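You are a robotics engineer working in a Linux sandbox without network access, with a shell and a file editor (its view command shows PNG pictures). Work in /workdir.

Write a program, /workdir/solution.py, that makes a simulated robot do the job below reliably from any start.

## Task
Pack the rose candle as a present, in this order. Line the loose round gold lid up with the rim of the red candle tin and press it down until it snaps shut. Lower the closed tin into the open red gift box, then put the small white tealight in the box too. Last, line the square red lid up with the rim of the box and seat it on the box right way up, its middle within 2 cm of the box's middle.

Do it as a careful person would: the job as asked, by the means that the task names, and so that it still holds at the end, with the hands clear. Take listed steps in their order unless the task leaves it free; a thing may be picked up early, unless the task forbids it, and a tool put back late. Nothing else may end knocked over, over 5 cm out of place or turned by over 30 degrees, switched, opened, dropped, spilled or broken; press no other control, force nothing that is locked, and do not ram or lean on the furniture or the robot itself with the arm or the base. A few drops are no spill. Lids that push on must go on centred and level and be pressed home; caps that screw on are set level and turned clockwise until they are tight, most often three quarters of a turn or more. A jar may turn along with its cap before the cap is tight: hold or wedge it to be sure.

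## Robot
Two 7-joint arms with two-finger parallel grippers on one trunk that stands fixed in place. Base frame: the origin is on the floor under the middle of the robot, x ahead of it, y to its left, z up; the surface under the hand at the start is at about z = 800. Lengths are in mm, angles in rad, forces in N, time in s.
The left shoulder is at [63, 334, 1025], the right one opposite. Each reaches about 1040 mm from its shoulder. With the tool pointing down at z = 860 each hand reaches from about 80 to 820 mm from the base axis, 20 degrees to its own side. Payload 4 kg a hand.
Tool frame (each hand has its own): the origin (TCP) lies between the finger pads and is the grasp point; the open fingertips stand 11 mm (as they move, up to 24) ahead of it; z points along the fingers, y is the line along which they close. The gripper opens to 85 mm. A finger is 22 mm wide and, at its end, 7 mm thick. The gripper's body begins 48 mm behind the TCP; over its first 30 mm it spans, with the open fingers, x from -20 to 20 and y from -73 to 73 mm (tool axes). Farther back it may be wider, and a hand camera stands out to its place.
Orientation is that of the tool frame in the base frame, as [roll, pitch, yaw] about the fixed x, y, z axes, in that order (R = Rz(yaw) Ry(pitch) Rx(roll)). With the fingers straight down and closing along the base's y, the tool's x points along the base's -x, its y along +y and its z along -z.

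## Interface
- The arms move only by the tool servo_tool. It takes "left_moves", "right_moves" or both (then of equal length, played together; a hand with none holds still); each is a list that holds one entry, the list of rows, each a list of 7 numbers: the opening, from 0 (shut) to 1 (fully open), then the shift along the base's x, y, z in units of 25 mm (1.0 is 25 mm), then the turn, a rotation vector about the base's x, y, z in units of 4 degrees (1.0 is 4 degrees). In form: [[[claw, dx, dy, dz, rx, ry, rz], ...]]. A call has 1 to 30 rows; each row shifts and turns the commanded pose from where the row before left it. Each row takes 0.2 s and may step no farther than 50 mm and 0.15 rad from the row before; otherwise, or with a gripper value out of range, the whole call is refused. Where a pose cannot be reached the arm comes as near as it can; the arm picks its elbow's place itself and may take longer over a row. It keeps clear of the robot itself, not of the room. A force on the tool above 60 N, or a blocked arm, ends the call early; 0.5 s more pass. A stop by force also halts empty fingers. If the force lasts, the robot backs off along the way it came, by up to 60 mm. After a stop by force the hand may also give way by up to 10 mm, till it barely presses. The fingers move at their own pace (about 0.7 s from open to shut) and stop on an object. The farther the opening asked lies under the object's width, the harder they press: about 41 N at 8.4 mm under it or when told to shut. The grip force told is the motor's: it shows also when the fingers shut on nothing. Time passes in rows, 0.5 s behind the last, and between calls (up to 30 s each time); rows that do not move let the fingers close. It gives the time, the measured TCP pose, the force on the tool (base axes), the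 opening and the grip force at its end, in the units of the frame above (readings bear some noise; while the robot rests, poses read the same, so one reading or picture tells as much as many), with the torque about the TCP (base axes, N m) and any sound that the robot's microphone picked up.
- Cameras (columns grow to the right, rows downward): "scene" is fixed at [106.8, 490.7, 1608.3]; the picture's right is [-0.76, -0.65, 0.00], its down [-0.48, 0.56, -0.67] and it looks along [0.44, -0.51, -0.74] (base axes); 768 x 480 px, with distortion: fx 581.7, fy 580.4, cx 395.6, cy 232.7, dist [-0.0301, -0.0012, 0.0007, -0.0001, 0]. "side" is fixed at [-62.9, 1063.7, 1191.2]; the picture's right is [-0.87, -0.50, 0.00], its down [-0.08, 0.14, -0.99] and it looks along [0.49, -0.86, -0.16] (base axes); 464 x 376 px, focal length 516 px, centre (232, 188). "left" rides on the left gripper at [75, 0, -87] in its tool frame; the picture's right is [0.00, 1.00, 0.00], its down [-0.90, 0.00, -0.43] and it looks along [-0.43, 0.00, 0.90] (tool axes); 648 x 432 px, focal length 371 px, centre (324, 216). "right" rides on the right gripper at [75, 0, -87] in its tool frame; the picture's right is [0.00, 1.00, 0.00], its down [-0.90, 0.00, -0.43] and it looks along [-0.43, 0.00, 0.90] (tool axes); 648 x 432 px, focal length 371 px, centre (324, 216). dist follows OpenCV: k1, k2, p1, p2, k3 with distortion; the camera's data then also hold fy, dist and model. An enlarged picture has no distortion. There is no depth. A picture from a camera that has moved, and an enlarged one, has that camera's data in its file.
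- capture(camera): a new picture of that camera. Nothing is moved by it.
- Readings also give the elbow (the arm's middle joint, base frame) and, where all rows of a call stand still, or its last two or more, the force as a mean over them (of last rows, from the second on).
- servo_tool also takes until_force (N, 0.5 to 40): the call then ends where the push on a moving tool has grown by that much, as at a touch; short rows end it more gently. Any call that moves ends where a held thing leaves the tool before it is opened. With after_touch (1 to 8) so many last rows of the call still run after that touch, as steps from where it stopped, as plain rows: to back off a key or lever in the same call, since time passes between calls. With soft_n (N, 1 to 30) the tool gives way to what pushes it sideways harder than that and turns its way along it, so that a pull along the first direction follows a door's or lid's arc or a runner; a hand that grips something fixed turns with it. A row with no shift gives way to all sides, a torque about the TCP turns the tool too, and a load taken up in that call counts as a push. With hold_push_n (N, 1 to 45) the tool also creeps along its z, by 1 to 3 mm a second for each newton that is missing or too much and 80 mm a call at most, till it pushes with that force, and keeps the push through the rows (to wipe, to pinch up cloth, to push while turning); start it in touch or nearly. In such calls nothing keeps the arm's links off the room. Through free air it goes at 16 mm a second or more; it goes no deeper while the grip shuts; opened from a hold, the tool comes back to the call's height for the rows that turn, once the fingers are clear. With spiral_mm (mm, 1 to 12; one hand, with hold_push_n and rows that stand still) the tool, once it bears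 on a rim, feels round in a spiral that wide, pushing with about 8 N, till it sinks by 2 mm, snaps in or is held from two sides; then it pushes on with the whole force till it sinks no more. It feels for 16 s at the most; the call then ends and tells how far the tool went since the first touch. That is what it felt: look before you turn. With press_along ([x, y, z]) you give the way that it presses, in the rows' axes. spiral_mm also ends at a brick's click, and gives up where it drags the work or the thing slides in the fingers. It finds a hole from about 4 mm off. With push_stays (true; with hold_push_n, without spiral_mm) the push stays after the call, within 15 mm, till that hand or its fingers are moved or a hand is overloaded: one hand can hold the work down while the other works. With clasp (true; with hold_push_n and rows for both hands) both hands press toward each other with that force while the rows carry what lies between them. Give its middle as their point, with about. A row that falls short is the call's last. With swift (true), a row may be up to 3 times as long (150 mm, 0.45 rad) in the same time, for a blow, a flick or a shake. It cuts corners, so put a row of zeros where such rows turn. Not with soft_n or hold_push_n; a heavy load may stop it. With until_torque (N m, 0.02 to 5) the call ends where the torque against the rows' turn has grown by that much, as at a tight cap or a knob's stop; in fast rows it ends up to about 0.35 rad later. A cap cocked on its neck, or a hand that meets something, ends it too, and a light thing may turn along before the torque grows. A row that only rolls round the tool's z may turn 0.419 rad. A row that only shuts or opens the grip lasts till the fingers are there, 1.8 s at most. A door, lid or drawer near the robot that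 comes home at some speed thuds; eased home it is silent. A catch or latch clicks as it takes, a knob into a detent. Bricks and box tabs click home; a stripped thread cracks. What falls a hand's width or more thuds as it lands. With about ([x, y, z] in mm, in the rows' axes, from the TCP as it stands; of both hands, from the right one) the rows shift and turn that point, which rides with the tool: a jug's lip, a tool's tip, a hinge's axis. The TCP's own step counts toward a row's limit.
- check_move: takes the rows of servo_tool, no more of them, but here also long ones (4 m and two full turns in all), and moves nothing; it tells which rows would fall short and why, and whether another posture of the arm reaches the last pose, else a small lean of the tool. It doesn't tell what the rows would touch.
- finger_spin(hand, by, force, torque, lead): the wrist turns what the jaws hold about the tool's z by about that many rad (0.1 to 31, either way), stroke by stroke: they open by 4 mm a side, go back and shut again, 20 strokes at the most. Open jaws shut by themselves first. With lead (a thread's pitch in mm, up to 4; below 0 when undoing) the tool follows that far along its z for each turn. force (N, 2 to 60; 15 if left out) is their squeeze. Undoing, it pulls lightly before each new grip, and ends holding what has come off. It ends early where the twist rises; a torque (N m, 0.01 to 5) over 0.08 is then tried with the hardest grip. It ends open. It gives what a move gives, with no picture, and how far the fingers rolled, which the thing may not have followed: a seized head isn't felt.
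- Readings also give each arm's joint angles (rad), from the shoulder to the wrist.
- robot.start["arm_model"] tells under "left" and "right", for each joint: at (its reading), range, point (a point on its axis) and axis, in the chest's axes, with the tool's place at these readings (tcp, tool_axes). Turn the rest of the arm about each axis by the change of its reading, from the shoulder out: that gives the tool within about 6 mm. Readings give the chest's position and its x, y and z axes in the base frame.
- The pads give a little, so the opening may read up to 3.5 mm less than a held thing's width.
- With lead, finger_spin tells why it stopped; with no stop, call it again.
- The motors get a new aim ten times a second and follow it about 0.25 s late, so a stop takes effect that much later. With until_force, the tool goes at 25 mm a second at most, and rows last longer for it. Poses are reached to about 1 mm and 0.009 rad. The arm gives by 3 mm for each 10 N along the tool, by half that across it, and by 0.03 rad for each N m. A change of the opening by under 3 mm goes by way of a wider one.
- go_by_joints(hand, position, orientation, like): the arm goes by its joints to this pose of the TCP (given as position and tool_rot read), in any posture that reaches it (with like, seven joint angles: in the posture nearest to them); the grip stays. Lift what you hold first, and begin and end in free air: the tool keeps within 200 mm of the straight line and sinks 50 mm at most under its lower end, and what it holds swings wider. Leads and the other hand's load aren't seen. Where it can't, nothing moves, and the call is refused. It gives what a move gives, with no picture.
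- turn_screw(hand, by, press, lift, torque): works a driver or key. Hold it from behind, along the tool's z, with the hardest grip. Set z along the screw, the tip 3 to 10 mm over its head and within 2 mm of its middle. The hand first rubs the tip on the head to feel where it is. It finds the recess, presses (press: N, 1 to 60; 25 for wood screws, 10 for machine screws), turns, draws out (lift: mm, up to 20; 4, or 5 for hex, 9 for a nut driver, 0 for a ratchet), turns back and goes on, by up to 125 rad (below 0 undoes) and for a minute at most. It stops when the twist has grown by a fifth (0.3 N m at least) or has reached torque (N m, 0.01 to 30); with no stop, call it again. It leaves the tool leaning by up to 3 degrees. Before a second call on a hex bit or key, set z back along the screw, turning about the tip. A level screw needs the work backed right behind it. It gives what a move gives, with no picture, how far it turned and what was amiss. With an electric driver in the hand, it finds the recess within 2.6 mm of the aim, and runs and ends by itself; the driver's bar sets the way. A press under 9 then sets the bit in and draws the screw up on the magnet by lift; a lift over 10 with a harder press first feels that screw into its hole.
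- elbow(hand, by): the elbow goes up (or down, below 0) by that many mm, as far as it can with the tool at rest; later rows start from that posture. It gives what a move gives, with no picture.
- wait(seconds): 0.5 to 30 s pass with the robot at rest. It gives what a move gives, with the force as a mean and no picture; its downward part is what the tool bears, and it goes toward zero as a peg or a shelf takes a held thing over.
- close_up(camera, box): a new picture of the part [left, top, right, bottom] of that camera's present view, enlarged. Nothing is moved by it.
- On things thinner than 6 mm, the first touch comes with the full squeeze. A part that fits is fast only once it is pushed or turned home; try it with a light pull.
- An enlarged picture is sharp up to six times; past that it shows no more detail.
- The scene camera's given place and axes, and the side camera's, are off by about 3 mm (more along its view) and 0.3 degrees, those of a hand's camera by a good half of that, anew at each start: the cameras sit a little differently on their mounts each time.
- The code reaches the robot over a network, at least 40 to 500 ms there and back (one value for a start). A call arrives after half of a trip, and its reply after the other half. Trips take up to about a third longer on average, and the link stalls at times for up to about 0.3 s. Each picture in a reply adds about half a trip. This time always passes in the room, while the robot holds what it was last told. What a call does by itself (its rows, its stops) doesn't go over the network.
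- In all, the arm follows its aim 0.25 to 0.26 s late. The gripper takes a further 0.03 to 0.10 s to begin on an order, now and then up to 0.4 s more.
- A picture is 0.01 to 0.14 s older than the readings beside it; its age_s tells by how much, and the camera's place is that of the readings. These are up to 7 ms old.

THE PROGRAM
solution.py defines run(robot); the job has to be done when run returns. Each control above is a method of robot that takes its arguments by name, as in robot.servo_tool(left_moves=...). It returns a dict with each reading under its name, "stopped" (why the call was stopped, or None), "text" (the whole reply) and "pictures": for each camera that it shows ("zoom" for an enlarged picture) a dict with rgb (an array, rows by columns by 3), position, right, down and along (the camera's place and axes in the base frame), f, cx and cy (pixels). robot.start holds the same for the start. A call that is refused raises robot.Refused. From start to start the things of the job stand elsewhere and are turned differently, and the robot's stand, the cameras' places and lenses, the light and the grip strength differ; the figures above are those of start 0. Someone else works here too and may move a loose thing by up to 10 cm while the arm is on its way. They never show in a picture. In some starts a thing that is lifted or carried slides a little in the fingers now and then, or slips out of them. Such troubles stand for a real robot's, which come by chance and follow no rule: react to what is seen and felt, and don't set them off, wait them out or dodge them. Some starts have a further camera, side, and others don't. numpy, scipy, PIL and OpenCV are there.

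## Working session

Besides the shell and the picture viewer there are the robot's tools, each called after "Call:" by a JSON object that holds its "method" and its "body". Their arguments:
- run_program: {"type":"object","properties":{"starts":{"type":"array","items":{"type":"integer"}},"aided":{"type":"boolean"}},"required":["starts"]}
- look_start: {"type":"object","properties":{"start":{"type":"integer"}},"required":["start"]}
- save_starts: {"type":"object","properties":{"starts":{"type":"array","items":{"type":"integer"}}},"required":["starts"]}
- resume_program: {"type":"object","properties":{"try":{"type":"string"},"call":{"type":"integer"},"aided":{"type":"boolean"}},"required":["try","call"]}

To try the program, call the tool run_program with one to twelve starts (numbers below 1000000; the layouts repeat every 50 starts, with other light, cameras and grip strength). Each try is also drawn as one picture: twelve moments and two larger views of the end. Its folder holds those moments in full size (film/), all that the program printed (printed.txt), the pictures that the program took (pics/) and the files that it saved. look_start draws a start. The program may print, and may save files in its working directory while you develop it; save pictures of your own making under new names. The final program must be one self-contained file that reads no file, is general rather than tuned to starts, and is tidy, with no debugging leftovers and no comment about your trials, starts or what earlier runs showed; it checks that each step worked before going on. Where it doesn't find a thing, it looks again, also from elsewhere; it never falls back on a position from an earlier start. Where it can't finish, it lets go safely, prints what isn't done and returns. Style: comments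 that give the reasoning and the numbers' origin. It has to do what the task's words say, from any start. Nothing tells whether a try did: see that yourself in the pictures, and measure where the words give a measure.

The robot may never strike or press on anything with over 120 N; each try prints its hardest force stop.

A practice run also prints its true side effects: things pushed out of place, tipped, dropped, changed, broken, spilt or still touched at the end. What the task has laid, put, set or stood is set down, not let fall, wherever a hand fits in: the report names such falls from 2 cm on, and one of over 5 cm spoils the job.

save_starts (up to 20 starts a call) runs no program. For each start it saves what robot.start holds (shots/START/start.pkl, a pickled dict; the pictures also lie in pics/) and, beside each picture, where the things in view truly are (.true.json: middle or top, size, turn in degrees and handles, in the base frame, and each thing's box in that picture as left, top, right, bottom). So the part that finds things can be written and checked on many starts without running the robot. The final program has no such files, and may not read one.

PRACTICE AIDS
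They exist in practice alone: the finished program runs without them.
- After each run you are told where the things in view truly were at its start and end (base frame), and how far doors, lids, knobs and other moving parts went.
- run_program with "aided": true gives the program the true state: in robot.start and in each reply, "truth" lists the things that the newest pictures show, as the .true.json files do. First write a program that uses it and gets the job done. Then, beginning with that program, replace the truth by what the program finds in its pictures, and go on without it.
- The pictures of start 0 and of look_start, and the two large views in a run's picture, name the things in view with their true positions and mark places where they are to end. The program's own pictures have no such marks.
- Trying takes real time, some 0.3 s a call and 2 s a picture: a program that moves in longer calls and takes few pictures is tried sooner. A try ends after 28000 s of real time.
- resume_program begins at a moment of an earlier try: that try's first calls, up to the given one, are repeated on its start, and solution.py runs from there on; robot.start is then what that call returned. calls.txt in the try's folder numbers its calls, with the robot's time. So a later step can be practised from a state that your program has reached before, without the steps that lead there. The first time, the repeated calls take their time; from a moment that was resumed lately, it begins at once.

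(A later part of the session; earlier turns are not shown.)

```bash
cd /workdir && cat src/c_view.py src/d_match.py
```

```text
from b_arm import *  #DEV


# -------------------------------------------------------------------- seeing

@dataclass(frozen=True)
class Camera:
    place: np.ndarray
    axes: np.ndarray      # columns: right, down, along
    f: float
    centre: np.ndarray
    size: tuple           # columns, rows

    @staticmethod
    def of(picture):
        return Camera(np.array(picture["position"], float),
                      np.array([picture["right"], picture["down"], picture["along"]], float).T,
                      picture["f"], np.array([picture["cx"], picture["cy"]]) - 0.5, picture["rgb"].shape[1::-1])

    def moved(self, place, axes):
        return replace(self, place=place + axes @ self.place, axes=axes @ self.axes)

    def seen_from(self, place, axes):
        return self.moved(-place @ axes, axes.T)

    def project(self, points):
        local = (points - self.place) @ self.axes
        return self.centre + self.f * local[..., :2] / np.maximum(local[..., 2:], 1e-3)

    def onto(self, pixels, height):
        """Where the rays of these pixels meet a level plane."""
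        rays = np.insert((np.asarray(pixels, float) - self.centre) / self.f, 2, 1.0, axis=-1) @ self.axes.T
        return self.place + rays * (height - self.place[2]) / np.minimum(rays[..., 2:], -1e-3)


def sample(image, pixels):
    """The image at these pixels, interpolated; zero outside it."""
    flat = np.clip(pixels, -1e4, 1e4).astype(np.float32).reshape(-1, 1, 2)
    values = [cv2.remap(image, flat[i:i + 30000], None, cv2.INTER_LINEAR) for i in range(0, len(flat), 30000)]
    return np.concatenate(values).reshape(pixels.shape[:-1] + image.shape[2:])


def free_view(camera, opening, load=None):
    """1 where a camera, given in a hand's tool frame, looks past that hand and what it holds."""
    free = np.ones(camera.size[::-1], np.float32)
    solids = [np.array([(x, y, z) for z, x0, x1, y0, y1 in part for x in (x0, x1) for y in (y0, y1)])
              for part in hand_parts(opening)]
    for solid in solids + ([load.points()] if load else []):
        if ((solid - camera.place) @ camera.axes[:, 2]).min() > 5:
            hull = cv2.convexHull(np.clip(camera.project(solid), -1e4, 1e4).astype(np.int32))
            cv2.fillConvexPoly(free, hull, 0.0)
    return cv2.erode(free, np.ones((13, 13)))     # 6 px is 2 mm at the fingers


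def hidden(points, eye, things):
    """Which points lie behind one of the things, as seen from the eye."""
    behind = np.zeros(points.shape[:-1], bool)
    for thing in things:
        start = (points - thing.foot) @ thing.axes
        rays = unit(eye - points) @ thing.axes
        rays /= np.maximum(rays[..., 2:], 0.1)
        for shape in (thing.shape, BOW) if thing.kind == "box lid" else (thing.shape,):
            # Follow each ray through the heights that the thing takes up.
            heights = np.linspace(np.maximum(start[..., 2:], 0), shape.height, 8)
            side = side_distance(shape, start + rays * (heights - start[..., 2:]))
            within = (side_distance(shape, start) < 0) & (shape.wall > 0)
            behind |= np.where(within, side[-1] > -shape.wall - 2, side.min(0) < 2) & (start[..., 2] < shape.height - 2)
    return behind
from c_view import *  #DEV


# Each colour is a streak from lit to shaded in the plane of log(R/G) and log(G/B), counted from the
# table's wood, which takes out the camera's cast. Measured on the things under this room's lamps.
COLOURS = {
    "wood": ((-0.25, -0.17), (0.22, 0.17)),
    "white": ((-0.55, -0.63), (0.10, -0.27)),
    "green": ((-0.47, -0.28), (-0.33, -0.03)),
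    "gold": ((0.25, 0.45), (0.35, 1.00)),
    "sheen": ((-0.60, -0.20), (-0.05, 0.30)),      # gold that mirrors a lamp
    "yellow": ((-0.35, 0.30), (-0.05, 1.10)),
    "rose": ((0.45, -0.32), (1.20, 0.00)),
    "red": ((1.30, 0.00), (3.00, -0.30)),
}
WOOD = np.array([0.72, 0.80])


class Look:
    """One picture, ready to be matched against."""

    def __init__(self, rgb, camera, free, wood=WOOD):
        self.camera, self.free = camera, free
        self.rgb = cv2.GaussianBlur(rgb.astype(np.float32), (0, 0), 1.1)
        self.hue = -np.diff(np.log(self.rgb + 1), axis=2)
        self.wood = wood

    @cached_property
    def colours(self):
        """For each colour, how surely each pixel has it."""
        near = {}
        for name, (lit, shaded) in COLOURS.items():
            offset, streak = self.hue - self.wood - lit, np.subtract(shaded, lit)
            along = (offset @ streak / (streak @ streak)).clip(0, 1)
            near[name] = 1 / (((offset - along[..., None] * streak) ** 2).sum(2) + 0.06 ** 2) ** 2
        near["gold"] += near.pop("sheen") * (self.rgb[..., 1] > 80)      # the green label has that hue, but is darker
        total = sum(near.values()) + 1 / 0.45 ** 4      # farther than 0.45 from all is none of them
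        colours = {name: (value / total).astype(np.float32) for name, value in near.items()}
        for name, other in ("rose", "red"), ("red", "rose"), ("gold", "yellow"), ("yellow", "gold"):      # in deep shade and in glare they meet
            colours[name] = ((near[name] + 0.7 * near[other]) / total).astype(np.float32)
        # Only polished gold mirrors a lamp so brightly that the green nears its end as well.
        glare = self.rgb[..., 1] > 205
        colours["gold"][glare], colours["white"][glare] = 1, 0
        return colours

    def sees(self, points, others=()):
        seen = sample(self.free, self.camera.project(points))
        return seen * ~hidden(points, self.camera.place, others)

    def colour(self, name, points):
        return sample(self.colours[name], self.camera.project(points))

    def steps(self, segments, offsets, others=()):
        """How sharp a step in colour runs beside each segment, at these offsets in mm: 0 to 1.

        Also gives which segments are in view, and for each the shift in space that is such a mm.
        """
        points = np.linspace(segments[:, 0], segments[:, 1], 9, axis=1)[:, 1::2]
        sight = points.mean(1) - self.camera.place
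        across = unit(np.cross(segments[:, 1] - segments[:, 0], sight))
        pixels = self.camera.project(points[:, :, None] + offsets[:, None] * across[:, None, None])
        pixel = unit(pixels[:, :, -1:] - pixels[:, :, :1])
        # The sign is kept along a segment, so that the wood's grain cancels out.
        before, after = (sample(self.rgb, pixels + k * pixel).mean(1) for k in (-1, 1))
        level = (sample(self.rgb, pixels - 3 * pixel) + sample(self.rgb, pixels + 3 * pixel)).mean(1) / 2
        step = (after - before) / (level + 8)
        size = np.sqrt((step ** 2).mean(2) + 6 * step.var(2))      # a change of hue is seldom a shadow
        size /= size + 0.2
        size = (size - np.percentile(size, 35, axis=1, keepdims=True)).clip(0)      # less grain and noise
        return size * sample(self.free, pixels).min(1), self.sees(points, others).min(1) > 0.5, across


def facets(ring, eye):
    """The outward normals of a ring's segments, and which of them face the eye or eyes."""
    sides = np.roll(ring, -1, 0) - ring
    normals = unit(np.cross(sides, np.cross(sides[0], sides[len(ring) // 4])))
    return normals, ((eye[..., None, :] - ring) * normals).sum(-1) > 0


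def end_views(thing, eye):
    """How squarely a thing's top and its underside face the eye or eyes, as cosines."""
    return unit(eye - thing.top) @ thing.axes[:, 2], unit(thing.foot - eye) @ thing.axes[:, 2]


def edges(thing, eye):
    """The edges of a thing that show from the eye, as segments."""
    rings, found = thing.shape.rings, []
    over, under = end_views(thing, eye)
    for i, (half, height) in enumerate(rings):
        ring = thing.outline(height, half)
        facing = facets(ring, eye)[1]
        whole = (i == 0 and under > 0) or (i == len(rings) - 1 and over > 0)
        found.append(np.stack([ring, np.roll(ring, -1, 0)], 1)[facing | whole])
        for _, higher in rings[i + 1:i + 2]:
            posts = np.linspace(ring, thing.outline(higher, half), int((higher - height) / (0.25 * half)) + 2)
            posts = posts[:, facing != np.roll(facing, 1)]
            found.append(np.stack([posts[:-1], posts[1:]], 2).reshape(-1, 2, 3))
    if thing.kind == "box lid":
        for x, y in itertools.product((-RIBBON, RIBBON), (-60, -45, 30, 45)):
            found.append(thing.top + np.array([[[x, y, 0], [x, y + 15, 0]]]) @ thing.axes.T)
    return np.concatenate(found)


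def best_shift(steps, offsets, slopes, spread):
    """The change of pose that lays most segments on steps, by drawing ever closer round the best draws.

    slopes tells how far each segment moves for each coordinate, spread how far off each may be.
    """
    random = np.random.default_rng(0)
    mean, scatter = np.zeros(len(spread)), np.eye(len(spread))
    for _ in range(10):
        draws = mean + random.standard_normal((600, len(spread))) @ scatter
        columns = ((draws * spread) @ slopes.T - offsets[0]) / (offsets[1] - offsets[0])
        rows = np.broadcast_to(np.arange(len(steps)), columns.shape)
        worth = sample(steps, np.stack([columns, rows], 2)).sum(1) - 0.15 * (draws ** 2).sum(1)
        best = draws[np.argsort(-worth)[:30]]
        mean, scatter = best.mean(0), 1.3 * np.linalg.qr(best - best.mean(0), mode="r") / np.sqrt(len(best))
    return mean * spread


def fit(looks, thing, spread, others=()):
    """Lay a thing's edges on those in the pictures. spread: how far x, y, z (mm) and its turns about
    them (degrees) may be off. Gives the thing and how sharp its edges are there."""
    offsets = np.linspace(-15, 15, 101)
    for _ in range(2):
        steps, slopes = [], []
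        for look in looks:
            segments = edges(thing, look.camera.place)
            found, seen, across = look.steps(segments, offsets, others)
            steps.append(found[seen])
            slopes.append(np.c_[across, np.radians(np.cross(segments.mean(1) - thing.foot, across))][seen])
        steps, slopes = np.concatenate(steps), np.concatenate(slopes)
        if len(steps) < 8:
            return thing, 0.0
        change = best_shift(steps, offsets, slopes, np.array(spread, float))
        thing = Thing.of(thing.kind, thing.foot + change[:3], turn(change[3:], 1) @ thing.axes)
    return thing, sum(np.interp(at, offsets, row) for at, row in zip(slopes @ change, steps)) / (len(steps) + 4)


def likeness(looks, thing, shifts=np.zeros((1, 3)), others=(), strict=1):
    """How well the colours in the pictures suit a thing, for each of these shifts of it: up to 1.

    Its top and side must have their colours, and what lies just outside its outline must not; strict
    weighs the latter. Also gives how much of it is seen, as a number of whole views.
    """
    shape = thing.shape
    (half, _), (_, high) = shape.rings[:2]
    top = np.vstack([thing.outline(shape.height, shape.half * share, n) for share, n in ((0.4, 8), (0.8, 16))])
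    ribbon = np.zeros((0, 3))
    if thing.kind == "box lid":
        top = thing.top + np.array([*itertools.product((-58, -42, -24, 24, 42, 58), (-56, -28, 28, 56), [0])]) @ thing.axes.T
        ribbon = thing.top + np.array([-64, -55, -46, 46, 55, 64])[:, None] * thing.axes[:, 1]
    rim, waist = thing.outline(shape.height, n=16), thing.outline(high / 2, half, 16)
    length = thing.top - thing.foot
    worth, weight = np.zeros((2, 4, len(shifts)))
    for look in looks:
        eyes = look.camera.place - shifts
        normals, facing = facets(rim, eyes)
        over, under = ((3 * view[:, None]).clip(0, 1) for view in end_views(thing, eyes))
        outside = (rim + np.roll(rim, -1, 0)) / 2 + 6 * normals
        beyond = thing.axes[:, 2] * 5 * (thing.slant > ASLANT)      # from the side, outside is past its ends
        squarely = (unit(eyes[:, None] - waist) * normals).sum(2).clip(0)
        tests = [(0, shape.top, top, over), (0, shape.top, top - length, under),
                 (1, shape.side, (waist + np.roll(waist, -1, 0)) / 2, 6 * squarely), (2, "yellow", ribbon, 2),
                 (3, shape.top, outside + beyond, facing != (over > 0)),
                 (3, shape.side or shape.top, outside - length - beyond, facing != (under > 0))]
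        for part, colour, points, counts in tests:
            if colour and len(points) and np.any(counts):
                points = points + shifts[:, None]
                seen = look.sees(points, others) * counts
                worth[part] += (seen * look.colour(colour, points)).sum(1)
                weight[part] += seen.sum(1)
    overall = (worth[:3].sum(0) + 1) / (weight[:3].sum(0) + 4)
    worst = ((worth[:3] + 5 * overall) / (weight[:3] + 5)).min(0)      # a part that is hardly seen tells little
    spill = (worth[3] + 1) / (weight[3] + 3)
    return np.sqrt(overall * worst) * (1 - 0.8 * spill) ** strict, weight[:2].sum(0) / 24
```

```bash
cd /workdir && cat src/d_eyes.py
```

```text
from d_match import *  #DEV
keep=lambda *a:0  #DEV


JUDGE = []  #DEV
PLAIN = 0.8        # a merit that ends the search
FAIR = 0.38        # the least merit to be believed
# In a new place these need more, as plain red and plain white match by chance more easily than a tin does.
CHANCE = {"box": 0.56, "box lid": 0.56, "tealight": 0.62}
# The pitches at which a thing is sought after a fall. An overturned tealight is all mirror and does not show.
FALLS = {"gold lid": [25, 50, 75], "closed tin": [90, 180], "box lid": [20, 35, 50, 65]}
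NUDGE = 130.0      # how far from its last place a thing is sought at once: it may be moved by 100 mm


def finger_edges():
    """Edges of the open fingers in the tool frame: the pad's outline and the bright strip beside it."""
    a, tip, end, x = 42.3, 10.0, -25.0, 9.65      # as they show in the pictures, on average
    lines = [((-x, a, end + 3), (-x, a, tip - 3)), ((3 - x, a, tip), (x - 3, a, tip))]
    lines += [((x, a + y, end + 3), (x, a + y, tip - 3)) for y in (3.0, 8.3)]
    lines += [((x, a + 3.7, z), (x, a + 7.6, z)) for z in (end, tip)]
    points = np.array([np.linspace(p, q, 4) * (1, side, 1) for p, q in lines for side in (-1, 1)])
    return np.stack([points[:, :-1], points[:, 1:]], 2).reshape(-1, 2, 3)


def resting_places(kind, fallen, low, high, step, world):
    """A grid of places between two corners where a thing could lie, each at the height where it would rest.

    Only what has been carried may have come to lie in or on another thing.
    """
    feet = np.mgrid[low[0]:high[0]:step, low[1]:high[1]:step, TABLE:TABLE + 1].reshape(3, -1).T
    shape, possible = SHAPES[kind], np.ones(len(feet), bool)
    for other in world.things.values():
        if kind in ("box", other.kind):
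            continue
        side = side_distance(other.shape, (feet - other.foot) @ turn(UP, other.yaw))
        over = side < (0 if fallen else shape.half - 8)
        height = np.where(over, other.top[2], TABLE)
        if other.kind == "box" and kind == "box lid":
            height[side < -50] -= LID_DEPTH[kind]
        elif other.kind == "box":
            inside = side < (-5 if fallen else 5 - shape.half)
            height[inside] = other.foot[2] + BOX_FLOOR
            possible &= inside | ~over      # nothing smaller stays on its rim
        feet[:, 2] = np.maximum(feet[:, 2], height)
        # A gold lid on a closed tin, or a tealight on white wax, could not be told from that tin's own top.
        if kind not in world.carried or (other.shape.top == shape.top and other.kind != "box"):
            possible &= ~over
    return feet[possible]


def judge(looks, thing, others):
    """Fit a thing that is about in its place. Gives it and its merit, from colours and edges."""
    # On or against another thing it may lie at any height and slant.
    askew = abs(wrap(thing.slant, 90)) > 1
    height = 4 * (askew or thing.lowest > TABLE + BOX_FLOOR + 2)
    slant = 10 if thing.tipped and askew else height * (thing.kind in FALLS)
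    yaw = 8 if thing.tipped else 3 * thing.shape.square
    thing, sharp = fit(looks, thing, (3, 3, height, slant, slant, yaw), others)
    if askew and abs(wrap(thing.slant, 90)) < 9 and thing.lowest < TABLE + 9 and not thing.shape.square:
        return judge(looks, thing.settled(TABLE), others)      # it leans on nothing after all
    if thing.kind == "box lid":      # only the ribbon tells one side from the next
        thing = max(thing, replace(thing, yaw=thing.yaw + 90), key=lambda t: likeness(looks, t, others=others)[0][0])
    body = np.vstack([thing.rims(), thing.middle])
    if (height or thing.tipped) and min([thing.lowest - TABLE, *(other.distance(body).min() for other in others)]) < -8:
        return thing, 0.0      # it cannot lie inside another thing
    suits, seen = likeness(looks, thing, others=others)
    JUDGE[:] = suits[0], sharp, seen[0]  #DEV
    return thing, np.sqrt(suits[0] * min(1, seen[0] + 0.2)) * np.clip((sharp - 0.1) / 0.3, 0, 1.3)


def search(looks, kind, pitches, low, high, world, others):
    """The likeliest places between two corners of the table for a thing at one of these pitches, fitted
    and with their merit."""
    shape, fallen = SHAPES[kind], pitches != [0]
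    step = 2.5 + shape.half / 7
    hints = [look.free * (sum(look.colours[c] for c in {shape.top, shape.side or shape.top}) - 0.3) for look in looks]

    def scores(way, places, blockers):
        thing = Thing.lying(kind, *way)
        tried = np.arange(len(places))
        if fallen:      # there are many ways to lie, so each is tried only where the colours look best
            points = places[:, None] + thing.outline(shape.height / 2, shape.half * 0.6, 6)
            worth = sum(sample(hint, look.camera.project(points)).sum(1) for look, hint in zip(looks, hints))
            tried = np.argsort(-worth)[:int(6000 / shape.half)]
        strict = 1 if shape.square else 2.5      # the edge of any white surface is half like a candle
        suits, seen = likeness(looks, thing, places[tried], blockers, strict)
        return np.bincount(tried, suits * np.sqrt(np.minimum(1, seen)), len(places))

    places = resting_places(kind, fallen, low, high, step, world)
    if not len(places):
        return []
    spins = range(0, 180 if kind == "box lid" else 90, 30 if fallen else 15) if shape.square else [0]
    ways = [(heading, pitch, spin) for pitch in pitches for spin in spins
            for heading in range(0, 360 if pitch % 180 else 1, 30)]
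    tall = [thing for thing in others if thing.top[2] > TABLE + 60 and (fallen or thing.foot[2] > TABLE + 60)]
    coarse = np.array([scores(way, places, tall) for way in ways])
    found = []
    for _ in range(20):
        way, at = np.unravel_index(coarse.argmax(), coarse.shape)
        heading, pitch, spin = ways[way]
        coarse[:, np.linalg.norm(places - places[at], axis=1) < 0.5 * shape.half] = 0
        near = places[at] + np.mgrid[-3:4, -3:4, 0:1].reshape(3, -1).T * step / 3
        turns = range(-15, 16, 5) if pitch % 180 else range(-9, 10, 3) if shape.square else [0]
        fine = np.array([scores((heading + by, pitch, spin), near, others) for by in turns])
        way, at = np.unravel_index(fine.argmax(), fine.shape)
        if fine.max() > 0.1:
            found.append(judge(looks, Thing.lying(kind, heading + turns[way], pitch, spin).shifted(near[at]), others))
            if found[-1][1] > PLAIN:
                break
    return found


def find_wall(looks):
    """The x at which the table's wood ends for good and the pale wall begins, or None."""
    grid = np.mgrid[500:1200:2, -500:700:10, TABLE:TABLE + 1].transpose(1, 2, 3, 0)[:, :, 0]
    worth = 0
    for look in looks:
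        wood, white = (look.colour(name, grid) * look.sees(grid) for name in ("wood", "white"))
        beyond = np.cumsum(wood[::-1] > 0.7, 0)[::-1]
        worth = worth + (wood[:-20] * (white[8:-12] + white[20:]) / 2 * np.exp(-beyond[4:-16] / 3)).sum(1)
    print('  wall', grid[worth.argmax(), 0, 0] + 8, worth.max().round(1))  #DEV
    # The wall's shadow takes the last 8 mm of the wood.
    return grid[worth.argmax(), 0, 0] + 8 if worth.max() > 5 else None


class Eyes:
    """Keeps the world up to date from the hands' cameras."""

    def __init__(self, robot, world, arms):
        self.robot, self.world, self.arms = robot, world, arms
        self.mount, self.wood = {}, {}
        self.doubted = set()      # kinds that were not found where they were last seen
        self.guesses = {}         # the best match for each, however poor
        pictures = robot.start["pictures"]
        for arm in arms:
            self.calibrate(arm, pictures[arm.side])
        # Until it is seen, the wall is taken to be so near that its shelf just clears the hands.
        nearest = max(arm.frame[0][0] for arm in arms) + 300
        world.wall = find_wall([self.look(arm, pictures[arm.side]) for arm in arms]) or nearest

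    def calibrate(self, arm, picture):
        """Learn a camera's true place from the open fingers, and its colour cast from the wood."""
        camera = Camera.of(picture).seen_from(*arm.frame)
        look = Look(picture["rgb"], camera, np.ones(camera.size[::-1], np.float32))
        offsets, error = np.linspace(-7, 7, 113), np.zeros(3)
        for _ in range(2):
            steps, _, across = look.steps(finger_edges() + error, offsets)
            error += best_shift(steps, offsets, across, np.full(3, 2.0))
        self.mount[arm.side] = replace(camera, place=camera.place - error)
        wood = (look.colours["wood"] > 0.8) & (abs(look.rgb[..., 0] - 150) < 25)      # in middling light
        self.wood[arm.side] = np.median(look.hue[wood], 0) if wood.mean() > 0.01 else WOOD
        print('  calib', arm.side, error.round(1), self.wood[arm.side].round(2), wood.mean().round(2))  #DEV

    def look(self, arm, picture=None):
        picture = picture or self.robot.capture(camera=arm.side)["pictures"][arm.side]
        camera = self.mount[arm.side].moved(*arm.frame)
        free = np.prod([free_view(camera.seen_from(*a.frame), a.opening) for a in self.arms], 0)
        keep(self, arm, picture)  #DEV
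        return Look(picture["rgb"], camera, free, self.wood[arm.side])

    def others(self, kind):
        things = [*self.world.things.values(), *(arm.held for arm in self.arms if arm.load)]
        return [thing for thing in things if thing.kind != kind and thing.slant < 45]

    def locate(self, looks, kind, reach=np.inf):
        """Find a thing within this reach of where it was last seen, or anywhere on the table."""
        world, others = self.world, self.others(kind)
        old = world.things.get(kind)
        low, high = np.array([world.wall - DEPTH, -550]), np.array([world.wall, 750])
        found = [(None, 0.0)]
        if old:
            low, high = np.maximum(low, old.foot[:2] - reach), np.minimum(high, old.foot[:2] + reach)
            found.append(judge(looks, old, others))
        J = list(JUDGE)  #DEV
        for pitches in [[0], FALLS[kind]] if kind in world.dropped & set(FALLS) else [[0]]:
            if max(merit for _, merit in found) < PLAIN:
                found += search(looks, kind, pitches, low, high, world, others)
        thing, merit = max(found, key=lambda f: f[1])
        if thing and kind == "closed tin" and kind in world.dropped:      # its two ends differ only by the lid's edge
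            thing, merit = max((thing, merit), judge(looks, thing.flipped(), others), key=lambda f: f[1])
        elif thing and old and kind == "gold lid" and thing.axes[:, 2] @ old.axes[:, 2] < 0:
            thing = thing.flipped()      # which way up it lies is felt, not seen
        self.guesses[kind] = thing
        stayed = thing and old and np.linalg.norm(thing.foot - old.foot) < 4
        sure = merit > (FAIR if stayed else CHANCE.get(kind, FAIR))
        print('  locate', kind, thing and (thing.foot.round(1), round(thing.yaw, 1), np.round(thing.tilt)), 'merit %.2f' % merit, 'old', old and ('%.2f' % found[1][1], np.round(J, 2)), 'moved', old and thing and np.linalg.norm(thing.foot - old.foot).round(1), '' if sure else 'NOT SURE')  #DEV
        if sure:
            world.move(thing)
            self.doubted.discard(kind)
        return sure

    def contradicted(self, looks, kind):
        """Whether the place where a thing was last seen is in plain view and does not look like it."""
        suits, seen = likeness(looks, self.world[kind], others=self.others(kind))
        return seen[0] > 0.6 and suits[0] < 0.2

    def find(self, kind, *arms):
        """Look with these hands at a thing, at what they hold and at its neighbours. Gives the thing or None."""
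        looks = [self.look(arm) for arm in arms]
        for arm in arms:
            if arm.load:
                self.follow_load(looks, arm)
        if not self.locate(looks, kind, NUDGE):
            self.doubted.add(kind)
            return None
        for other in list(self.world.things):
            if other != kind and self.contradicted(looks, other):
                self.locate(looks, other, NUDGE)
        return self.world[kind]

    def follow_load(self, looks, arm):
        """See how a load sits in the hand now: it may have slid or swung between the pads."""
        kind = arm.load.kind
        slant = 2.5 * (kind != "tealight")      # which is too small to show its slant
        thing, sharp = fit(looks, arm.held, (3, 3, 3, slant, slant, 3 * arm.held.shape.square), self.others(kind))
        suits = likeness(looks, thing, others=self.others(kind))[0][0]
        place, axes = arm.frame
        up = thing.axes[:, 2] @ axes
        lean = np.degrees(np.arctan2(-up[0], -up[2]))
        print('  in hand', kind, 'foot change', ((thing.foot - place) @ axes - arm.load.foot).round(1), 'lean %.1f twist %.1f' % (lean - arm.load.lean, wrap(arm.pose[3] - thing.yaw - arm.load.twist)), 'tilt', np.round(thing.tilt, 1), 'sharp %.2f suits %.2f' % (sharp, suits))  #DEV
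        if sharp < 0.2 or suits < 0.2:
            raise Setback(f"the {kind} does not sit in the hand as it was taken")
        arm.load = replace(arm.load, foot=(thing.foot - place) @ axes, twist=arm.pose[3] - thing.yaw, up=up,
                           lean=lean if abs(lean - arm.load.lean) > 2.5 else arm.load.lean)

    def take_stock(self, looks):
        """Find all things in these pictures. Gives the kinds that are missing."""
        world = self.world
        parts = {kind: world.things.pop(kind) for kind in ("tin", "gold lid") if kind in world.things}
        # Once lifted, the gold lid may lie on the tin even if it has not snapped.
        closed = world.snapped or ("gold lid" in world.carried and self.locate(looks, "closed tin"))
        if not closed:
            world.things.pop("closed tin", None)
            world.things.update(parts)
        kinds = [kind for kind in SHAPES if kind not in (("tin", "gold lid") if closed else ("closed tin",))]
        # What was put into the box need not show from afar.
        sought = [kind for kind in kinds if kind in self.doubted or kind not in world.packed]
        sought = [kind for kind in sought if not self.locate(looks, kind)]
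        # One that lies on another hides it until it is found itself.
        sought = [kind for kind in sought if kind in world.dropped or not self.locate(looks, kind)]
        for kind in sought:
            if kind in world.things and (kind in self.doubted or self.contradicted(looks, kind)):
                del world.things[kind]
        return [kind for kind in kinds if kind not in world.things]
```

```bash
cd /workdir && sed -n 1,300p src/e_job.py
```

```text
from d_eyes import *  #DEV


# ------------------------------------------------------------------- the job

@dataclass(frozen=True)
class Grasp:
    width: float          # of the part that is gripped
    tips: float           # height of the fingertips' lowest corner over the thing's foot
    middle: float         # height at which the pads' middle line crosses the thing's axis
    play: float           # how much wider the fingers come down
    aside: float = 0.0    # how far it sits toward the lower corner of pads that lean


GRASPS = {
    "gold lid": Grasp(70.0, 0.6, 7.0, 15.0, 4.0),    # thin: as deep as the table lets the fingers
    "closed tin": Grasp(70.0, 33.0, 43.5, 15.0),     # by its lid, which keeps the hand high in the box
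    "tealight": Grasp(38.0, 2.5, 10.0, 18.0),
    "box lid": Grasp(18.0, 32.5, 41.0, 22.0, -22.0),      # across a loop of the bow, which is taller than the knot
}
TURNING_GRASPS = {        # what has fallen over is taken by its middle, so that either end may go down
    "gold lid": Grasp(70.0, 0.6, 5.5, 15.0, 7.5),
    "closed tin": Grasp(68.0, 13.5, 24.5, 15.0, 4.0),      # the tips stay clear of the lid's edge, lest they prise it off
}
BOW_TWIST = 8.0           # the bow stands this many degrees off the lid's sides
# For hooking a lid on: from its middle to its low side, its tilt, and how far beyond the rim that side
# comes down, which is a few times the error of seeing and aiming.
HOOKS = {"gold lid": (35.0, 9.0, 5.5), "box lid": (98.0, 6.0, 7.0)}
HOVERS = (32, 26, 20)     # the box lid comes in as high over the rim as the shelf allows, in case it has sagged
LEANS = (0, 10, 17, 21, 25, -10, -17, -21, -25)
STEEPEST = 61             # at a steeper lean the hand's body touches the table
SETBACKS, REPEATS = 10, 4     # the job is given up after so many setbacks in all, or of one sort


def grasp_load(kind, grasp, lean):
    """How a thing will sit in the hand if it is to be level at this lean."""
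    on_end = np.radians(np.clip(wrap(lean, 180), -STEEPEST, STEEPEST))
    sin, cos = abs(np.sin(on_end)), np.cos(on_end)
    aside = grasp.aside * np.copysign(1, on_end)
    from_tips = (grasp.middle - grasp.tips - (11 - grasp.aside) * sin) / cos       # a finger is 22 mm wide
    load = Load(kind, np.zeros(3), lean, BOW_TWIST * SHAPES[kind].square, grasp.width)
    return replace(load, foot=(aside, 0, fingertip(grasp.width) - from_tips) - load.axes[:, 2] * grasp.middle)


def loads(thing):
    """The ways in which a thing may be held."""
    if thing.slant < ASLANT:
        return [grasp_load(thing.kind, GRASPS[thing.kind], lean) for lean in LEANS]
    if thing.shape.square:
        return [grasp_load(thing.kind, GRASPS[thing.kind], lean) for lean in range(-45, 46, 10)]
    return [grasp_load(thing.kind, TURNING_GRASPS[thing.kind], lean) for lean in range(-180, 180, 10)]


def headings(arm, first, step):
    """first + k * step, over all the headings that this arm's wrist can take."""
    every = first % step + step * np.arange(-480 // step, 480 // step)
    return every[abs(every * SIGN[arm.side] - 180) < 235]


def stayed(planned, thing, within=8.0):
    """Whether a thing is still about where a plan had it."""
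    return (np.linalg.norm(thing.foot - planned.foot) < within and abs(thing.slant - planned.slant) < ASLANT
            and abs(wrap(thing.bearing - planned.bearing, 90 if thing.kind == "box" else 180)) < within)


class Job:
    def __init__(self, robot):
        self.robot = robot
        self.world = World()
        self.arms = [Arm(robot, side, self.world) for side in SIGN]
        self.arms[0].other, self.arms[1].other = self.arms[::-1]
        self.eyes = Eyes(robot, self.world, self.arms)
        self.looks = []           # of the last survey
        self.grip_in_use = None   # (kind, side, pose)
        self.failed_grips = []

    # ---- where to stand and look

    def nearest(self, arm, poses, cost, what):
        """The pose of least cost, with a little added for turning the wrist."""
        cost = cost + abs(poses[:, 3] - arm.pose[3]) / 1500
        if not np.isfinite(cost).any():
            raise NoRoom(f"the {arm.side} hand has no room to {what}")
        return poses[np.argmin(cost)]

    def park(self, arm):
        """Take a hand back in front of its own shoulder, clear of the table."""
        poses = np.array([[290, 520 * SIGN[arm.side], 1120, h, 0] for h in headings(arm, 0, 15)], float)
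        if np.linalg.norm(arm.pose[:3] - poses[0, :3]) > 20:
            arm.travel(self.nearest(arm, poses, arm.risk(poses, arm.opening), "rest"))
            arm.unwind()

    def view(self, arm, thing, attitudes, offsets, beside=None):
        """The best pose to look at a thing from, with its top at one of these places in the tool frame."""
        poses = np.array([[*(thing.top - attitude([0, 0, 0, *a]) @ offset), *a]
                          for a, offset in itertools.product(attitudes, offsets)])
        beside = arm.other.pose[None] if beside is None else beside
        cost = arm.risk(poses, arm.opening, lifts=(-10, 0), load=arm.load, beside=beside)
        if arm.load:
            cost += arm.risk(poses, arm.opening, lifts=(-10,), load=arm.load.sagged()).clip(0, 0.6)
        mount = self.eyes.mount[arm.side]
        free = free_view(mount, arm.opening, arm.load)
        rim = thing.outline(thing.shape.height, thing.shape.half + 5, 24)
        others = [t for t in self.world.things.values() if t.kind != thing.kind]
        for i in np.flatnonzero(np.isfinite(cost)):
            camera = mount.moved(poses[i, :3], attitude(poses[i]))
            seen = sample(free, camera.project(rim)) * ~hidden(rim, camera.place, others)
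            cost[i] += 2 * (1 - seen.mean()) + np.linalg.norm(poses[i, :3] - thing.top) / 250
        return self.nearest(arm, poses, cost, f"look at the {thing.kind}")

    def watch(self, arm, thing, beside=None):
        """Bring an empty hand to where it sees a thing from 230 mm or more, at any heading."""
        attitudes = itertools.product(headings(arm, 0, 20), (15, 30, 45, -15, -30))
        offsets = [(75 - 0.27 * d, y, d - 87) for d in (230, 300, 380, 460, 560) for y in (-0.3 * d, 0, 0.3 * d)]
        arm.travel(self.view(arm, thing, attitudes, offsets, beside))

    def see(self, kind, *arms):
        """Find a thing from where these hands are."""
        thing = self.eyes.find(kind, *arms)
        if not thing:
            raise Setback(f"the {kind} is not where it was")
        return thing

    def look_from_above(self, arm, kind, pose):
        """Bring the hand over a thing, turned as in this pose, and find it; failing that, from higher up."""
        near = itertools.product((-20, 0, 20, 40, 60), (0, -45, 45, -90, 90), (60, 85, 110, 140, 180))
        arm.travel(self.view(arm, self.world[kind], [pose[3:]], near))
        if self.eyes.find(kind, arm):
            return self.world[kind]
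        far = itertools.product((-80, -30, 20, 70), (0, -80, 80), (210, 260, 310))
        arm.travel(self.view(arm, self.world[kind], [pose[3:]], far))
        return self.see(kind, arm)

    def survey(self):
        """Look over the whole table, each hand from two places, then into what was hidden from there."""
        world, self.looks = self.world, []
        for arm, places in zip(self.arms, ((370, 130), (-80, -260))):
            for y in places:
                # From here the table's whole depth shows above the fingers.
                poses = np.array([[max(world.wall - 410, 340), y, 1200, h, 15] for h in headings(arm, 0, 10)])
                cost = arm.risk(poses, 85) + abs(poses[:, 3]) / 60
                arm.travel(self.nearest(arm, poses, cost, "look over the table"))
                self.looks.append(self.eyes.look(arm))
                world.wall = find_wall(self.looks) or world.wall
            self.park(arm)
        for where in self.best_guess, self.least_seen, self.box_floor, self.best_guess, self.least_seen:
            missing = self.eyes.take_stock(self.looks)
            if not missing or not world.things:
                return
            spot = where(missing[0]) or self.least_seen(missing[0])
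            arm = self.arms[0] if spot.foot[1] > 0 else self.arms[1]
            print('LOOK AGAIN', missing, spot.foot)  #DEV
            self.watch(arm, spot)
            self.looks.append(self.eyes.look(arm))
            self.park(arm)
        self.eyes.take_stock(self.looks)

    def table_grid(self, margin, beyond=0):
        """Places on the table this far from its front and back, along the stretch where the things are."""
        ys = [thing.foot[1] for thing in self.world.things.values()]
        return np.mgrid[self.world.wall - DEPTH + margin:self.world.wall - margin:20,
                        min(ys) - beyond:max(ys) + beyond + 1:20, TABLE:TABLE + 1].reshape(3, -1).T

    def best_guess(self, kind):
        return self.eyes.guesses.get(kind)

    def box_floor(self, kind):
        if kind in self.world.dropped and "box" in self.world.things:
            return Thing("gold lid", self.world["box"].foot)

    def least_seen(self, kind):
        """The place where a tealight, the smallest thing, would have been seen worst."""
        things, feet = list(self.world.things.values()), self.table_grid(20, 80)
        feet = feet[np.min([thing.distance(feet + UP * 10) for thing in things], 0) > 19]
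        tops = feet[:, None] + Thing("tealight", np.zeros(3)).outline(17, n=8)
        seen = sum(look.sees(tops, things).mean(1) ** 2 for look in self.looks)
        return Thing("tealight", feet[seen.argmin()])

    # ---- where to take a thing and where to put it

    def in_box(self, kind):
        return self.world["box"].covers(self.world[kind].middle, -10)

    def open_for(self, kind):
        """The opening with which the fingers come down on a thing; in the box, 3 mm a side has to do."""
        return GRASPS[kind].width + (6 if kind == "closed tin" and self.in_box(kind) else GRASPS[kind].play)

    def picks(self, arm, load):
        """Poses in which the thing can be taken, and how tight each is."""
        thing = self.world[load.kind]
        free = not (thing.shape.square or thing.tipped)
        first, step = (self.world["box"].yaw + 45, 10) if free else (thing.bearing + load.twist, 180)
        poses = np.array([load.pose_at(thing.foot, h, thing.pitch(h)) for h in headings(arm, first, step)])
        # The line on which the fingers close is always level, so it has to be level in the thing too.
        poses = poses[(abs(poses[:, 4]) <= STEEPEST)
                      & (abs(attitude(poses)[:, :, 1] @ thing.axes[:, 2]) < np.sin(np.radians(ASLANT)))]
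        return poses, np.maximum(arm.risk(poses, self.open_for(load.kind), (0, 25, 70), skip=[load.kind]),
                                 arm.risk(poses, load.width, skip=[load.kind]))

    def places(self, arm, load):
        """Poses in which a load ends where the job wants it, and how tight each is."""
        if not arm.load and self.world[load.kind].slant > 4:
            raise NoRoom(f"the {load.kind} lies aslant")
        if load.kind == "gold lid":
            poses = [load.pose_at(self.world["tin"].top - UP * LID_DEPTH["gold lid"], h) for h in headings(arm, 0, 10)]
            lifts, opening = (0, 25, 60), 85
        elif load.kind == "closed tin":
            # The fingers' links only fit in along a diagonal of the box. They are widest 48 mm up the
            # hand, so the tin goes off the middle by as much as centres them.
            box = self.world["box"]
            off = 48 * np.sin(np.radians(load.lean)) + np.array([0, -2.5, 2.5])
            poses = [load.pose_at(box.foot + UP * BOX_FLOOR + ahead(h) * d, h)
                     for h in headings(arm, box.yaw + 45, 90) for d in off]
            lifts, opening = (0, 15, 40, 110), load.width + 5
        elif load.kind == "tealight":
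            # No hand gets down to the floor beside the tin, so the tealight is set on the tin's flat lid.
            poses = [load.pose_at(self.world["closed tin"].top, h) for h in headings(arm, self.world["box"].yaw, 15)]
            lifts, opening = (0, 25, 60), load.width + 12
        else:
            box = self.world["box"]
            seat = box.top - UP * LID_DEPTH["box lid"]
            poses = [load.pose_at(seat, h) for h in headings(arm, box.yaw + load.twist, 90)]
            lifts, opening = (0, LID_DEPTH["box lid"] + HOVERS[-1]), 40
        poses = np.array(poses)
        return poses, arm.risk(poses, opening, lifts, skip=["tin", "closed tin", load.kind])

    def spots(self, arm, load):
        """Poses that stand a load on bare wood, best near at hand and in reach of both arms.

        Close over the table the hand can turn a thing by 110 degrees. From upside down that
        takes the gold lid past its tipping point; the tin is laid on its side, to be taken anew.
        """
        halfway = 70 if load.kind == "gold lid" else 90
        pitch = min((p for p in (0, halfway, -halfway, 180) if abs(wrap(load.lean + p)) <= STEEPEST), key=abs)
        things = [t for t in self.world.things.values() if t.kind != load.kind]
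        size = np.hypot(*Thing.lying(load.kind, 0, pitch).rims()[:, :2].T).max() + 30 * (abs(pitch) == 70)
        feet = self.table_grid(size + 20)
        room = np.min([side_distance(t.shape, (feet - t.foot) @ t.axes) for t in things], 0) - size
        rings = feet[:, None] + Thing("tin", np.zeros(3)).outline(0, size + 15, 16)
        strange = sum(look.sees(rings) * (look.colour("wood", rings) < 0.1) for look in self.looks).mean(1)
        here = arm.frame[0] if arm.load else self.world[load.kind].foot
        cost = (np.exp(-room.clip(0) / 20) + 0.6 * strange + np.linalg.norm(feet - here, axis=1) / 1000
                + np.hypot(feet[:, 0] - 450, feet[:, 1]) / 600)
        best, turns = [i for i in np.argsort(cost) if room[i] > 10][:40:3], headings(arm, 0, 20)
        at_origin = np.array([load.pose_at(Thing.lying(load.kind, h, pitch).foot, h, pitch) for h in turns])
        poses = (at_origin + np.pad(feet[best], ((0, 0), (0, 2)))[:, None]).reshape(-1, 5)
        opening = load.width + GRASPS[load.kind].play
        risk = arm.risk(poses, opening, (0, 40), skip=[load.kind]) + abs(pitch) / 30
        if abs(pitch) == 90:
            risk += arm.risk(poses * (1, 1, 1, 1, -1), opening, (0, 70), skip=[load.kind]).clip(0, 2.5)
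        if load.kind == "box lid":      # the bow is left pointing the way in which the wrist has most choice
            risk += abs(wrap(poses[:, 3] - 50 * SIGN[arm.side], 180)) / 100
        return poses, risk + np.repeat(cost[best], len(turns))

    def plan(self, kind, targets):
        """The hand, the lean and the heading that leave most room both in taking and in putting."""
        best = (np.inf,)
        for arm, load in itertools.product(self.arms, loads(self.world[kind])):
            picks, pick_risk = self.picks(arm, load)
            if not np.isfinite(pick_risk).any():
                continue
            for _, _, pose in (grip for grip in self.failed_grips if grip[:2] == (kind, arm.side)):
                pick_risk += 0.15 * np.exp(-abs(picks[:, 3] - pose[3]) / 40)      # try another way next time
            places, place_risk = targets(arm, load)
            if not len(places):
                continue
            cost = (pick_risk[:, None] + place_risk + abs(picks[:, 3:4] - places[:, 3]) / 900
                    + abs(picks[:, 3:4] - arm.pose[3]) / 3000 + (picks[:, 4:] ** 2 + places[:, 4] ** 2) / 6000
                    + max(0, -SIGN[arm.side] * picks[0, 1]) / 400)
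            i, j = np.unravel_index(np.argmin(cost), cost.shape)
            if cost[i, j] < best[0]:
                best = cost[i, j], arm, load, picks[i], places[j]
        if len(best) == 1:
            raise NoRoom(f"neither hand has room to move the {kind}")
        print('  plan', kind, best[1].side, round(best[0], 2), best[3].round(), best[4].round())  #DEV
        return best[1:]

    # ---- taking and letting go

    def approach(self, kind, targets):
        """Bring the open fingers just over a thing; plan anew whenever it turns out to lie elsewhere.

        Gives the hand, the load as it will be, the pose to grip in and the pose planned to put it in.
        """
        for _ in range(5):
            arm, load, pick, place = self.plan(kind, targets)
            self.grip_in_use = kind, arm.side, pick
            planned = self.world[kind]

            def pose_for(thing):
                heading = pick[3] + wrap(thing.bearing - planned.bearing, 180)
                return load.pose_at(thing.foot, heading, thing.pitch(heading))

            self.park(arm.other)
            arm.grip(85)
            if not stayed(planned, self.look_from_above(arm, kind, pick)):
                continue
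            arm.grip(self.open_for(kind))
            tallest = planned.rims()[:, 2].max() + (BOW.height - planned.shape.height) * (kind == "box lid")
            tips = pick[2] + (hand_points(round(load.width)) @ attitude(pick)[2]).min()
```

```bash
cd /workdir && sed -n 300,600p src/e_job.py
```

```text
            tips = pick[2] + (hand_points(round(load.width)) @ attitude(pick)[2]).min()
            arm.travel(raised(pose_for(self.world[kind]), tallest + 14 - tips))
            if self.eyes.find(kind, arm) and stayed(planned, self.world[kind]):
                return arm, load, pose_for(self.world[kind]), place
            arm.shift(UP * 30)
        raise Setback(f"the {kind} does not stay in one place")

    def take(self, kind, targets):
        """Pick a thing up. Gives the hand and the pose planned to put it in."""
        arm, load, pick, place = self.approach(kind, targets)
        thing = self.world[kind]
        arm.aim_over(pick)
        if arm.sink_to(pick[2], force=4.0) and arm.frame[0][2] > pick[2] + 2:
            raise Setback(f"the fingers met something on the way down to the {kind}")
        arm.trim()
        arm.grip(0)
        width = arm.opening
        if abs(width - load.width) > 4:
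            arm.grip(self.open_for(kind))
            raise Setback(f"the fingers shut to {width:.0f} mm, which is not the {kind}'s width")
        # The fingers have centred it between them; along them it sits where it was seen.
        tcp, axes = arm.frame
        arm.load = replace(load, foot=(thing.foot - tcp) @ axes * (1, 0, 1), width=width)
        del self.world.things[kind]
        self.world.carried.add(kind)
        arm.shift(UP * 25)
        return arm, place

    def let_go(self, arm, play, rise, floor=None):
        """Open by this much, rise, and note the thing as settled there, on this height if it is known."""
        self.world.move(arm.held.settled(floor))
        width, arm.load = arm.load.width, None
        arm.grip(width + play)
        arm.shift(UP * rise, step=15.0)

    def aim_at(self, arm, target, place, watcher=None):
        """Carry the load to its target and look at both; gives the pose that puts it in place."""
        for _ in range(5):
            planned, lean = self.world[target], arm.load.lean
            if watcher:
                poses = np.array([raised(place, LID_DEPTH["box lid"] + hover) for hover in HOVERS])
                arm.travel(self.nearest(arm, poses, arm.risk(poses, arm.opening) + (0, 0.2, 0.4), "reach the box"))
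                thing = self.see(target, watcher, arm)
            else:
                thing = self.look_from_above(arm, target, place)
            poses, risk = self.places(arm, arm.load)
            place = self.nearest(arm, poses, risk + abs(poses[:, 3] - arm.pose[3]) / 300, f"put the {arm.load.kind}")
            if stayed(planned, thing, 15) and abs(place[3] - arm.pose[3]) < 25 and arm.load.lean == lean:
                return place
        raise Setback(f"the {target} does not stay in one place")

    def hook_on(self, arm, place):
        """Put a held lid on its rim, to end at the pose place. Returns whether it went on.

        Both lids fit closer than the hand can aim. So the lid comes down tilted with its low side
        beyond the rim, is drawn back till that side bears on the rim and has centred it, and is
        levelled about that side.
        """
        load, level = arm.load, attitude(place)
        depth, (reach, tilt, offset) = LID_DEPTH[load.kind], HOOKS[load.kind]
        # The low side is the one that tilts the wrist away from the wall; of a square lid, a corner.
        if SHAPES[load.kind].square:
            toward = min((ahead(place[3] - load.twist + 45 + 90 * k) for k in range(4)), key=lambda d: d[0])
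        else:
            toward = -ahead(place[3]) * np.copysign(1, place[4])
        rim = place[:3] + level @ load.foot + UP * depth
        level = turn_onto(level @ load.axes[:, 2], UP) @ level
        low_side = load.foot + reach * toward @ level       # in the tool frame
        drop = reach * np.sin(np.radians(tilt))

        def frames(start, end, n):
            """From one (low side's place, tilt) to another."""
            tilts = [turn(np.cross(UP, toward), t) @ level for t in np.linspace(start[1], end[1], n + 1)[1:]]
            return [(p - axes @ low_side, axes) for p, axes in zip(np.linspace(start[0], end[0], n + 1)[1:], tilts)]

        arm.travel(raised(place, depth + 18))
        above = rim + toward * (reach + offset) + UP * 4
        arm.play(frames((rim + toward * reach + UP * 18, 0), (above, tilt), 4))
        arm.trim()
        met = arm.touch(4 + drop + 7, force=1.5)      # a stop comes 0.25 s, or 5 mm, late
        low = arm.frame[0] + arm.frame[1] @ low_side
        print('  hook: met', met, 'low side under rim', round(rim[2] - low[2], 1), 'of', round(drop, 1))  #DEV
        if met and rim[2] - low[2] > 0.3 * drop:
            low += UP * 0.8
            drawn = low - toward * (offset + 3)
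            arm.play(frames((low, tilt), (low, tilt), 1) + frames((low, tilt), (drawn, tilt), 5))
            arm.play(frames((drawn, tilt), (drawn - toward * 2.5, 0), 6), until_force=6.0)
            arm.play([(arm.aim[0], level)])
            arm.touch(arm.held.foot[2] - (rim[2] - depth) + 5, force=4.0)
            print('  hook: sunk', round(rim[2] - arm.held.foot[2], 1), 'moved', (arm.held.foot - rim).round(1))  #DEV
            if abs(rim[2] - depth - arm.held.foot[2]) < 3.5 + depth / 6:
                return True
        arm.shift(UP * (rim[2] + 12 + drop - arm.held.foot[2]))
        return False

    def put_on(self, arm, target, place, watcher=None):
        """Put a held lid on. Where it misses the rim, one of them has shifted since it was seen."""
        for _ in range(3):
            place = self.aim_at(arm, target, place, watcher)
            if self.hook_on(arm, place):
                return
            print('MISSED RIM')  #DEV
        raise Setback(f"the {arm.load.kind} does not go over the rim")

    def set_down(self, arm, place, clear):
        """Lower the load from clear above its place till it stands."""
        arm.travel(raised(place, clear))
        met = arm.sink_to(place[2] - 12)
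        short = arm.frame[0][2] - place[2]
        print('  set down: met', met, 'short', round(short, 1))  #DEV
        if not met or short > 8:
            arm.shift(UP * (clear - short))
            raise Setback(f"the {arm.load.kind} did not come to stand where it should")

    def set_aside(self, arm):
        """Stand what a hand holds on a free part of the table."""
        kind = arm.load.kind
        place = self.nearest(arm, *self.spots(arm, arm.load), f"put the {kind} down")
        arm.travel(raised(place, 25))
        arm.sink_to(place[2] - 15)
        print('  set aside', kind, place.round(), 'short', round(arm.frame[0][2] - place[2], 1))  #DEV
        self.let_go(arm, GRASPS[kind].play, 45, TABLE)

    def fetch(self, kind):
        """Pick a thing up, ready to take it to its place.

        One that has fallen over, or that no single grip brings to its place, is first stood on a free
        part of the table.
        """
        world = self.world
        for _ in range(5):
            if kind == "gold lid" and kind in world.dropped and world[kind].slant < ASLANT:
                # It looks much the same either way up, but its hollow is 10 mm deep.
                arm = self.approach(kind, self.picks)[0]
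                if self.feel_top(arm, kind) < -5:
                    world.move(world[kind].flipped())
                arm.shift(UP * 30)
            with suppress(NoRoom):
                taken = self.take(kind, self.places)
                world.dropped.discard(kind)
                return taken
            self.set_aside(self.take(kind, self.spots)[0])
        raise Setback(f"no grip brings the {kind} to its place")

    def feel_top(self, arm, kind):
        """Touch the middle of a thing's top with shut fingers; gives how much higher than thought it is."""
        top, pose = self.world[kind].top, arm.pose
        corner = np.array([11 * np.sign(round(pose[4] / 5)), 0, fingertip(0)])      # the lowest of the tips
        over = np.array([*(top + UP * 15 - attitude(pose) @ corner), *pose[3:]])
        arm.shift(UP * max(over[2] - pose[2], 0))
        arm.grip(0)
        arm.travel(over)
        arm.trim()
        arm.touch(30)
        proud = (arm.frame[0] + arm.frame[1] @ corner - top)[2]
        print('  press: proud', round(proud, 1))  #DEV
        return proud

    # ---- the steps

    def close_tin(self):
        world = self.world
        if "closed tin" in world.things:      # the lid lies on it already
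            arm = self.approach("closed tin", self.picks)[0]
        else:
            arm, place = self.fetch("gold lid")
            self.put_on(arm, "tin", place)
            self.let_go(arm, 15, 40, TABLE)
            del world.things["tin"]
            world.move(replace(world.things.pop("gold lid"), kind="closed tin"))
            self.see("closed tin", arm)
        self.press_lid(arm)
        if not world.snapped:
            tin = world.things.pop("closed tin")
            world.move(replace(tin, kind="tin"))
            world.move(Thing("gold lid", tin.top - UP * 7))
            self.set_aside(self.take("gold lid", self.spots)[0])
            raise Setback("the gold lid lay askew or did not snap, and was taken off again")

    def press_lid(self, arm):
        """Press on the middle of the gold lid with shut fingers till it is heard to snap."""
        for force in (40, 45):
            # A lid that lies level on the rim stands 1 to 2 mm proud; one that is askew, 4 mm or more.
            if abs(self.feel_top(arm, "closed tin")) > 3.5:
                break
            arm.press(force)
            if self.world.snapped:
                return
        arm.shift(UP * 25)

    def pack(self, kind, clear, play, rise, floor=None):
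        """Set a thing down in the box from this height, open by play, rise, and see that it is there."""
        try:
            arm, place = self.fetch(kind)
        except NoRoom:
            # Where it has fallen in, it may lie out of the hand's reach.
            if not self.in_box(kind) or (kind == "closed tin" and self.world[kind].slant > ASLANT):
                raise
        else:
            self.set_down(arm, self.aim_at(arm, "box", place), clear)
            self.let_go(arm, play, rise, floor)
            self.see(kind, arm)
            self.eyes.find("box", arm)
            if not self.in_box(kind):
                raise Setback(f"the {kind} has come to stand beside the box")
        self.world.packed.add(kind)

    def put_tin_in_box(self):
        self.pack("closed tin", 110, 6, 75, TABLE + BOX_FLOOR)

    def put_tealight_in_box(self):
        self.pack("tealight", 61, 12, 70)

    def put_lid_on_box(self):
        """The lid hides the box from the hand that holds it, so the other hand watches from the side."""
        world = self.world
        if "box lid" not in world.packed:
            arm, place = self.fetch("box lid")
            watcher = arm.other
            self.watch(watcher, world["box"], np.array([arm.pose, place, raised(place, 50)]))
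            self.put_on(arm, "box", place, watcher)
            self.let_go(arm, 22, 50)
            world.packed.add("box lid")
            self.see("box lid", watcher, arm)
        # It can only lie level and this low with the rim inside it. The box was last seen before
        # the lid drew it along, by up to 10 mm.
        lid = world["box lid"]
        off = lid.foot - (world["box"].top - UP * LID_DEPTH["box lid"])
        print('  SEATED', off.round(1), np.round(lid.tilt, 1))  #DEV
        if np.hypot(*off[:2]) > 18 or abs(off[2]) > 8 or lid.slant > 6:
            world.packed.remove("box lid")
            raise Setback("the box lid is not seated")
        world.seated = True

    def undone(self):
        """The steps that are still to do, in their order."""
        world = self.world
        done = {self.close_tin: world.snapped, self.put_tin_in_box: "closed tin" in world.packed,
                self.put_tealight_in_box: "tealight" in world.packed, self.put_lid_on_box: world.seated}
        return [step for step in done if not done[step]]

    def free_hands(self):
        """Lift clear, put down what is held, and draw both hands back, open."""
        for arm in sorted(self.arms, key=lambda a: a.pose[2]):
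            if arm.pose[2] < TABLE + 165:
                arm.shift(UP * min(45, TABLE + 165 - arm.pose[2]))
            if arm.load:
                self.park(arm.other)
                self.set_aside(arm)
        for arm in sorted(self.arms, key=lambda a: -a.pose[2]):
            self.park(arm)
            arm.grip(85)

    def finish(self):
        """Leave the hands empty and clear; what has no place to go is lowered where it is."""
        for _ in range(3):
            try:
                return self.free_hands()
            except (Setback, self.robot.Refused) as setback:
                print(f"Setback: {setback}.")
            for arm in (arm for arm in self.arms if arm.load):
                with suppress(Setback, self.robot.Refused):
                    arm.sink_to(arm.frame[0][2] - (arm.held.foot[2] - TABLE) - 10)
                    self.let_go(arm, 12, 45)

    def run(self):
        """Do the steps. After a setback, put down what is held, look over the table anew and go on from there."""
        setbacks = Counter()
        while self.undone() and sum(setbacks.values()) < SETBACKS and max(setbacks.values(), default=0) < REPEATS:
            try:
                self.free_hands()
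                self.survey()
                while self.undone():
                    print("STEP", self.undone()[0].__name__)  #DEV
                    self.grip_in_use = None
                    self.undone()[0]()
            except (Setback, self.robot.Refused) as setback:
                print(f"Setback: {setback}.")
                setbacks[str(setback)] += 1
                self.failed_grips += [self.grip_in_use] if self.grip_in_use else []
        self.finish()
        undone = ", ".join(step.__name__.replace("_", " ") for step in self.undone())
        print(f"Not done: {undone}." if undone else "The present is packed.")


def run(robot):
    Job(robot).run()
```

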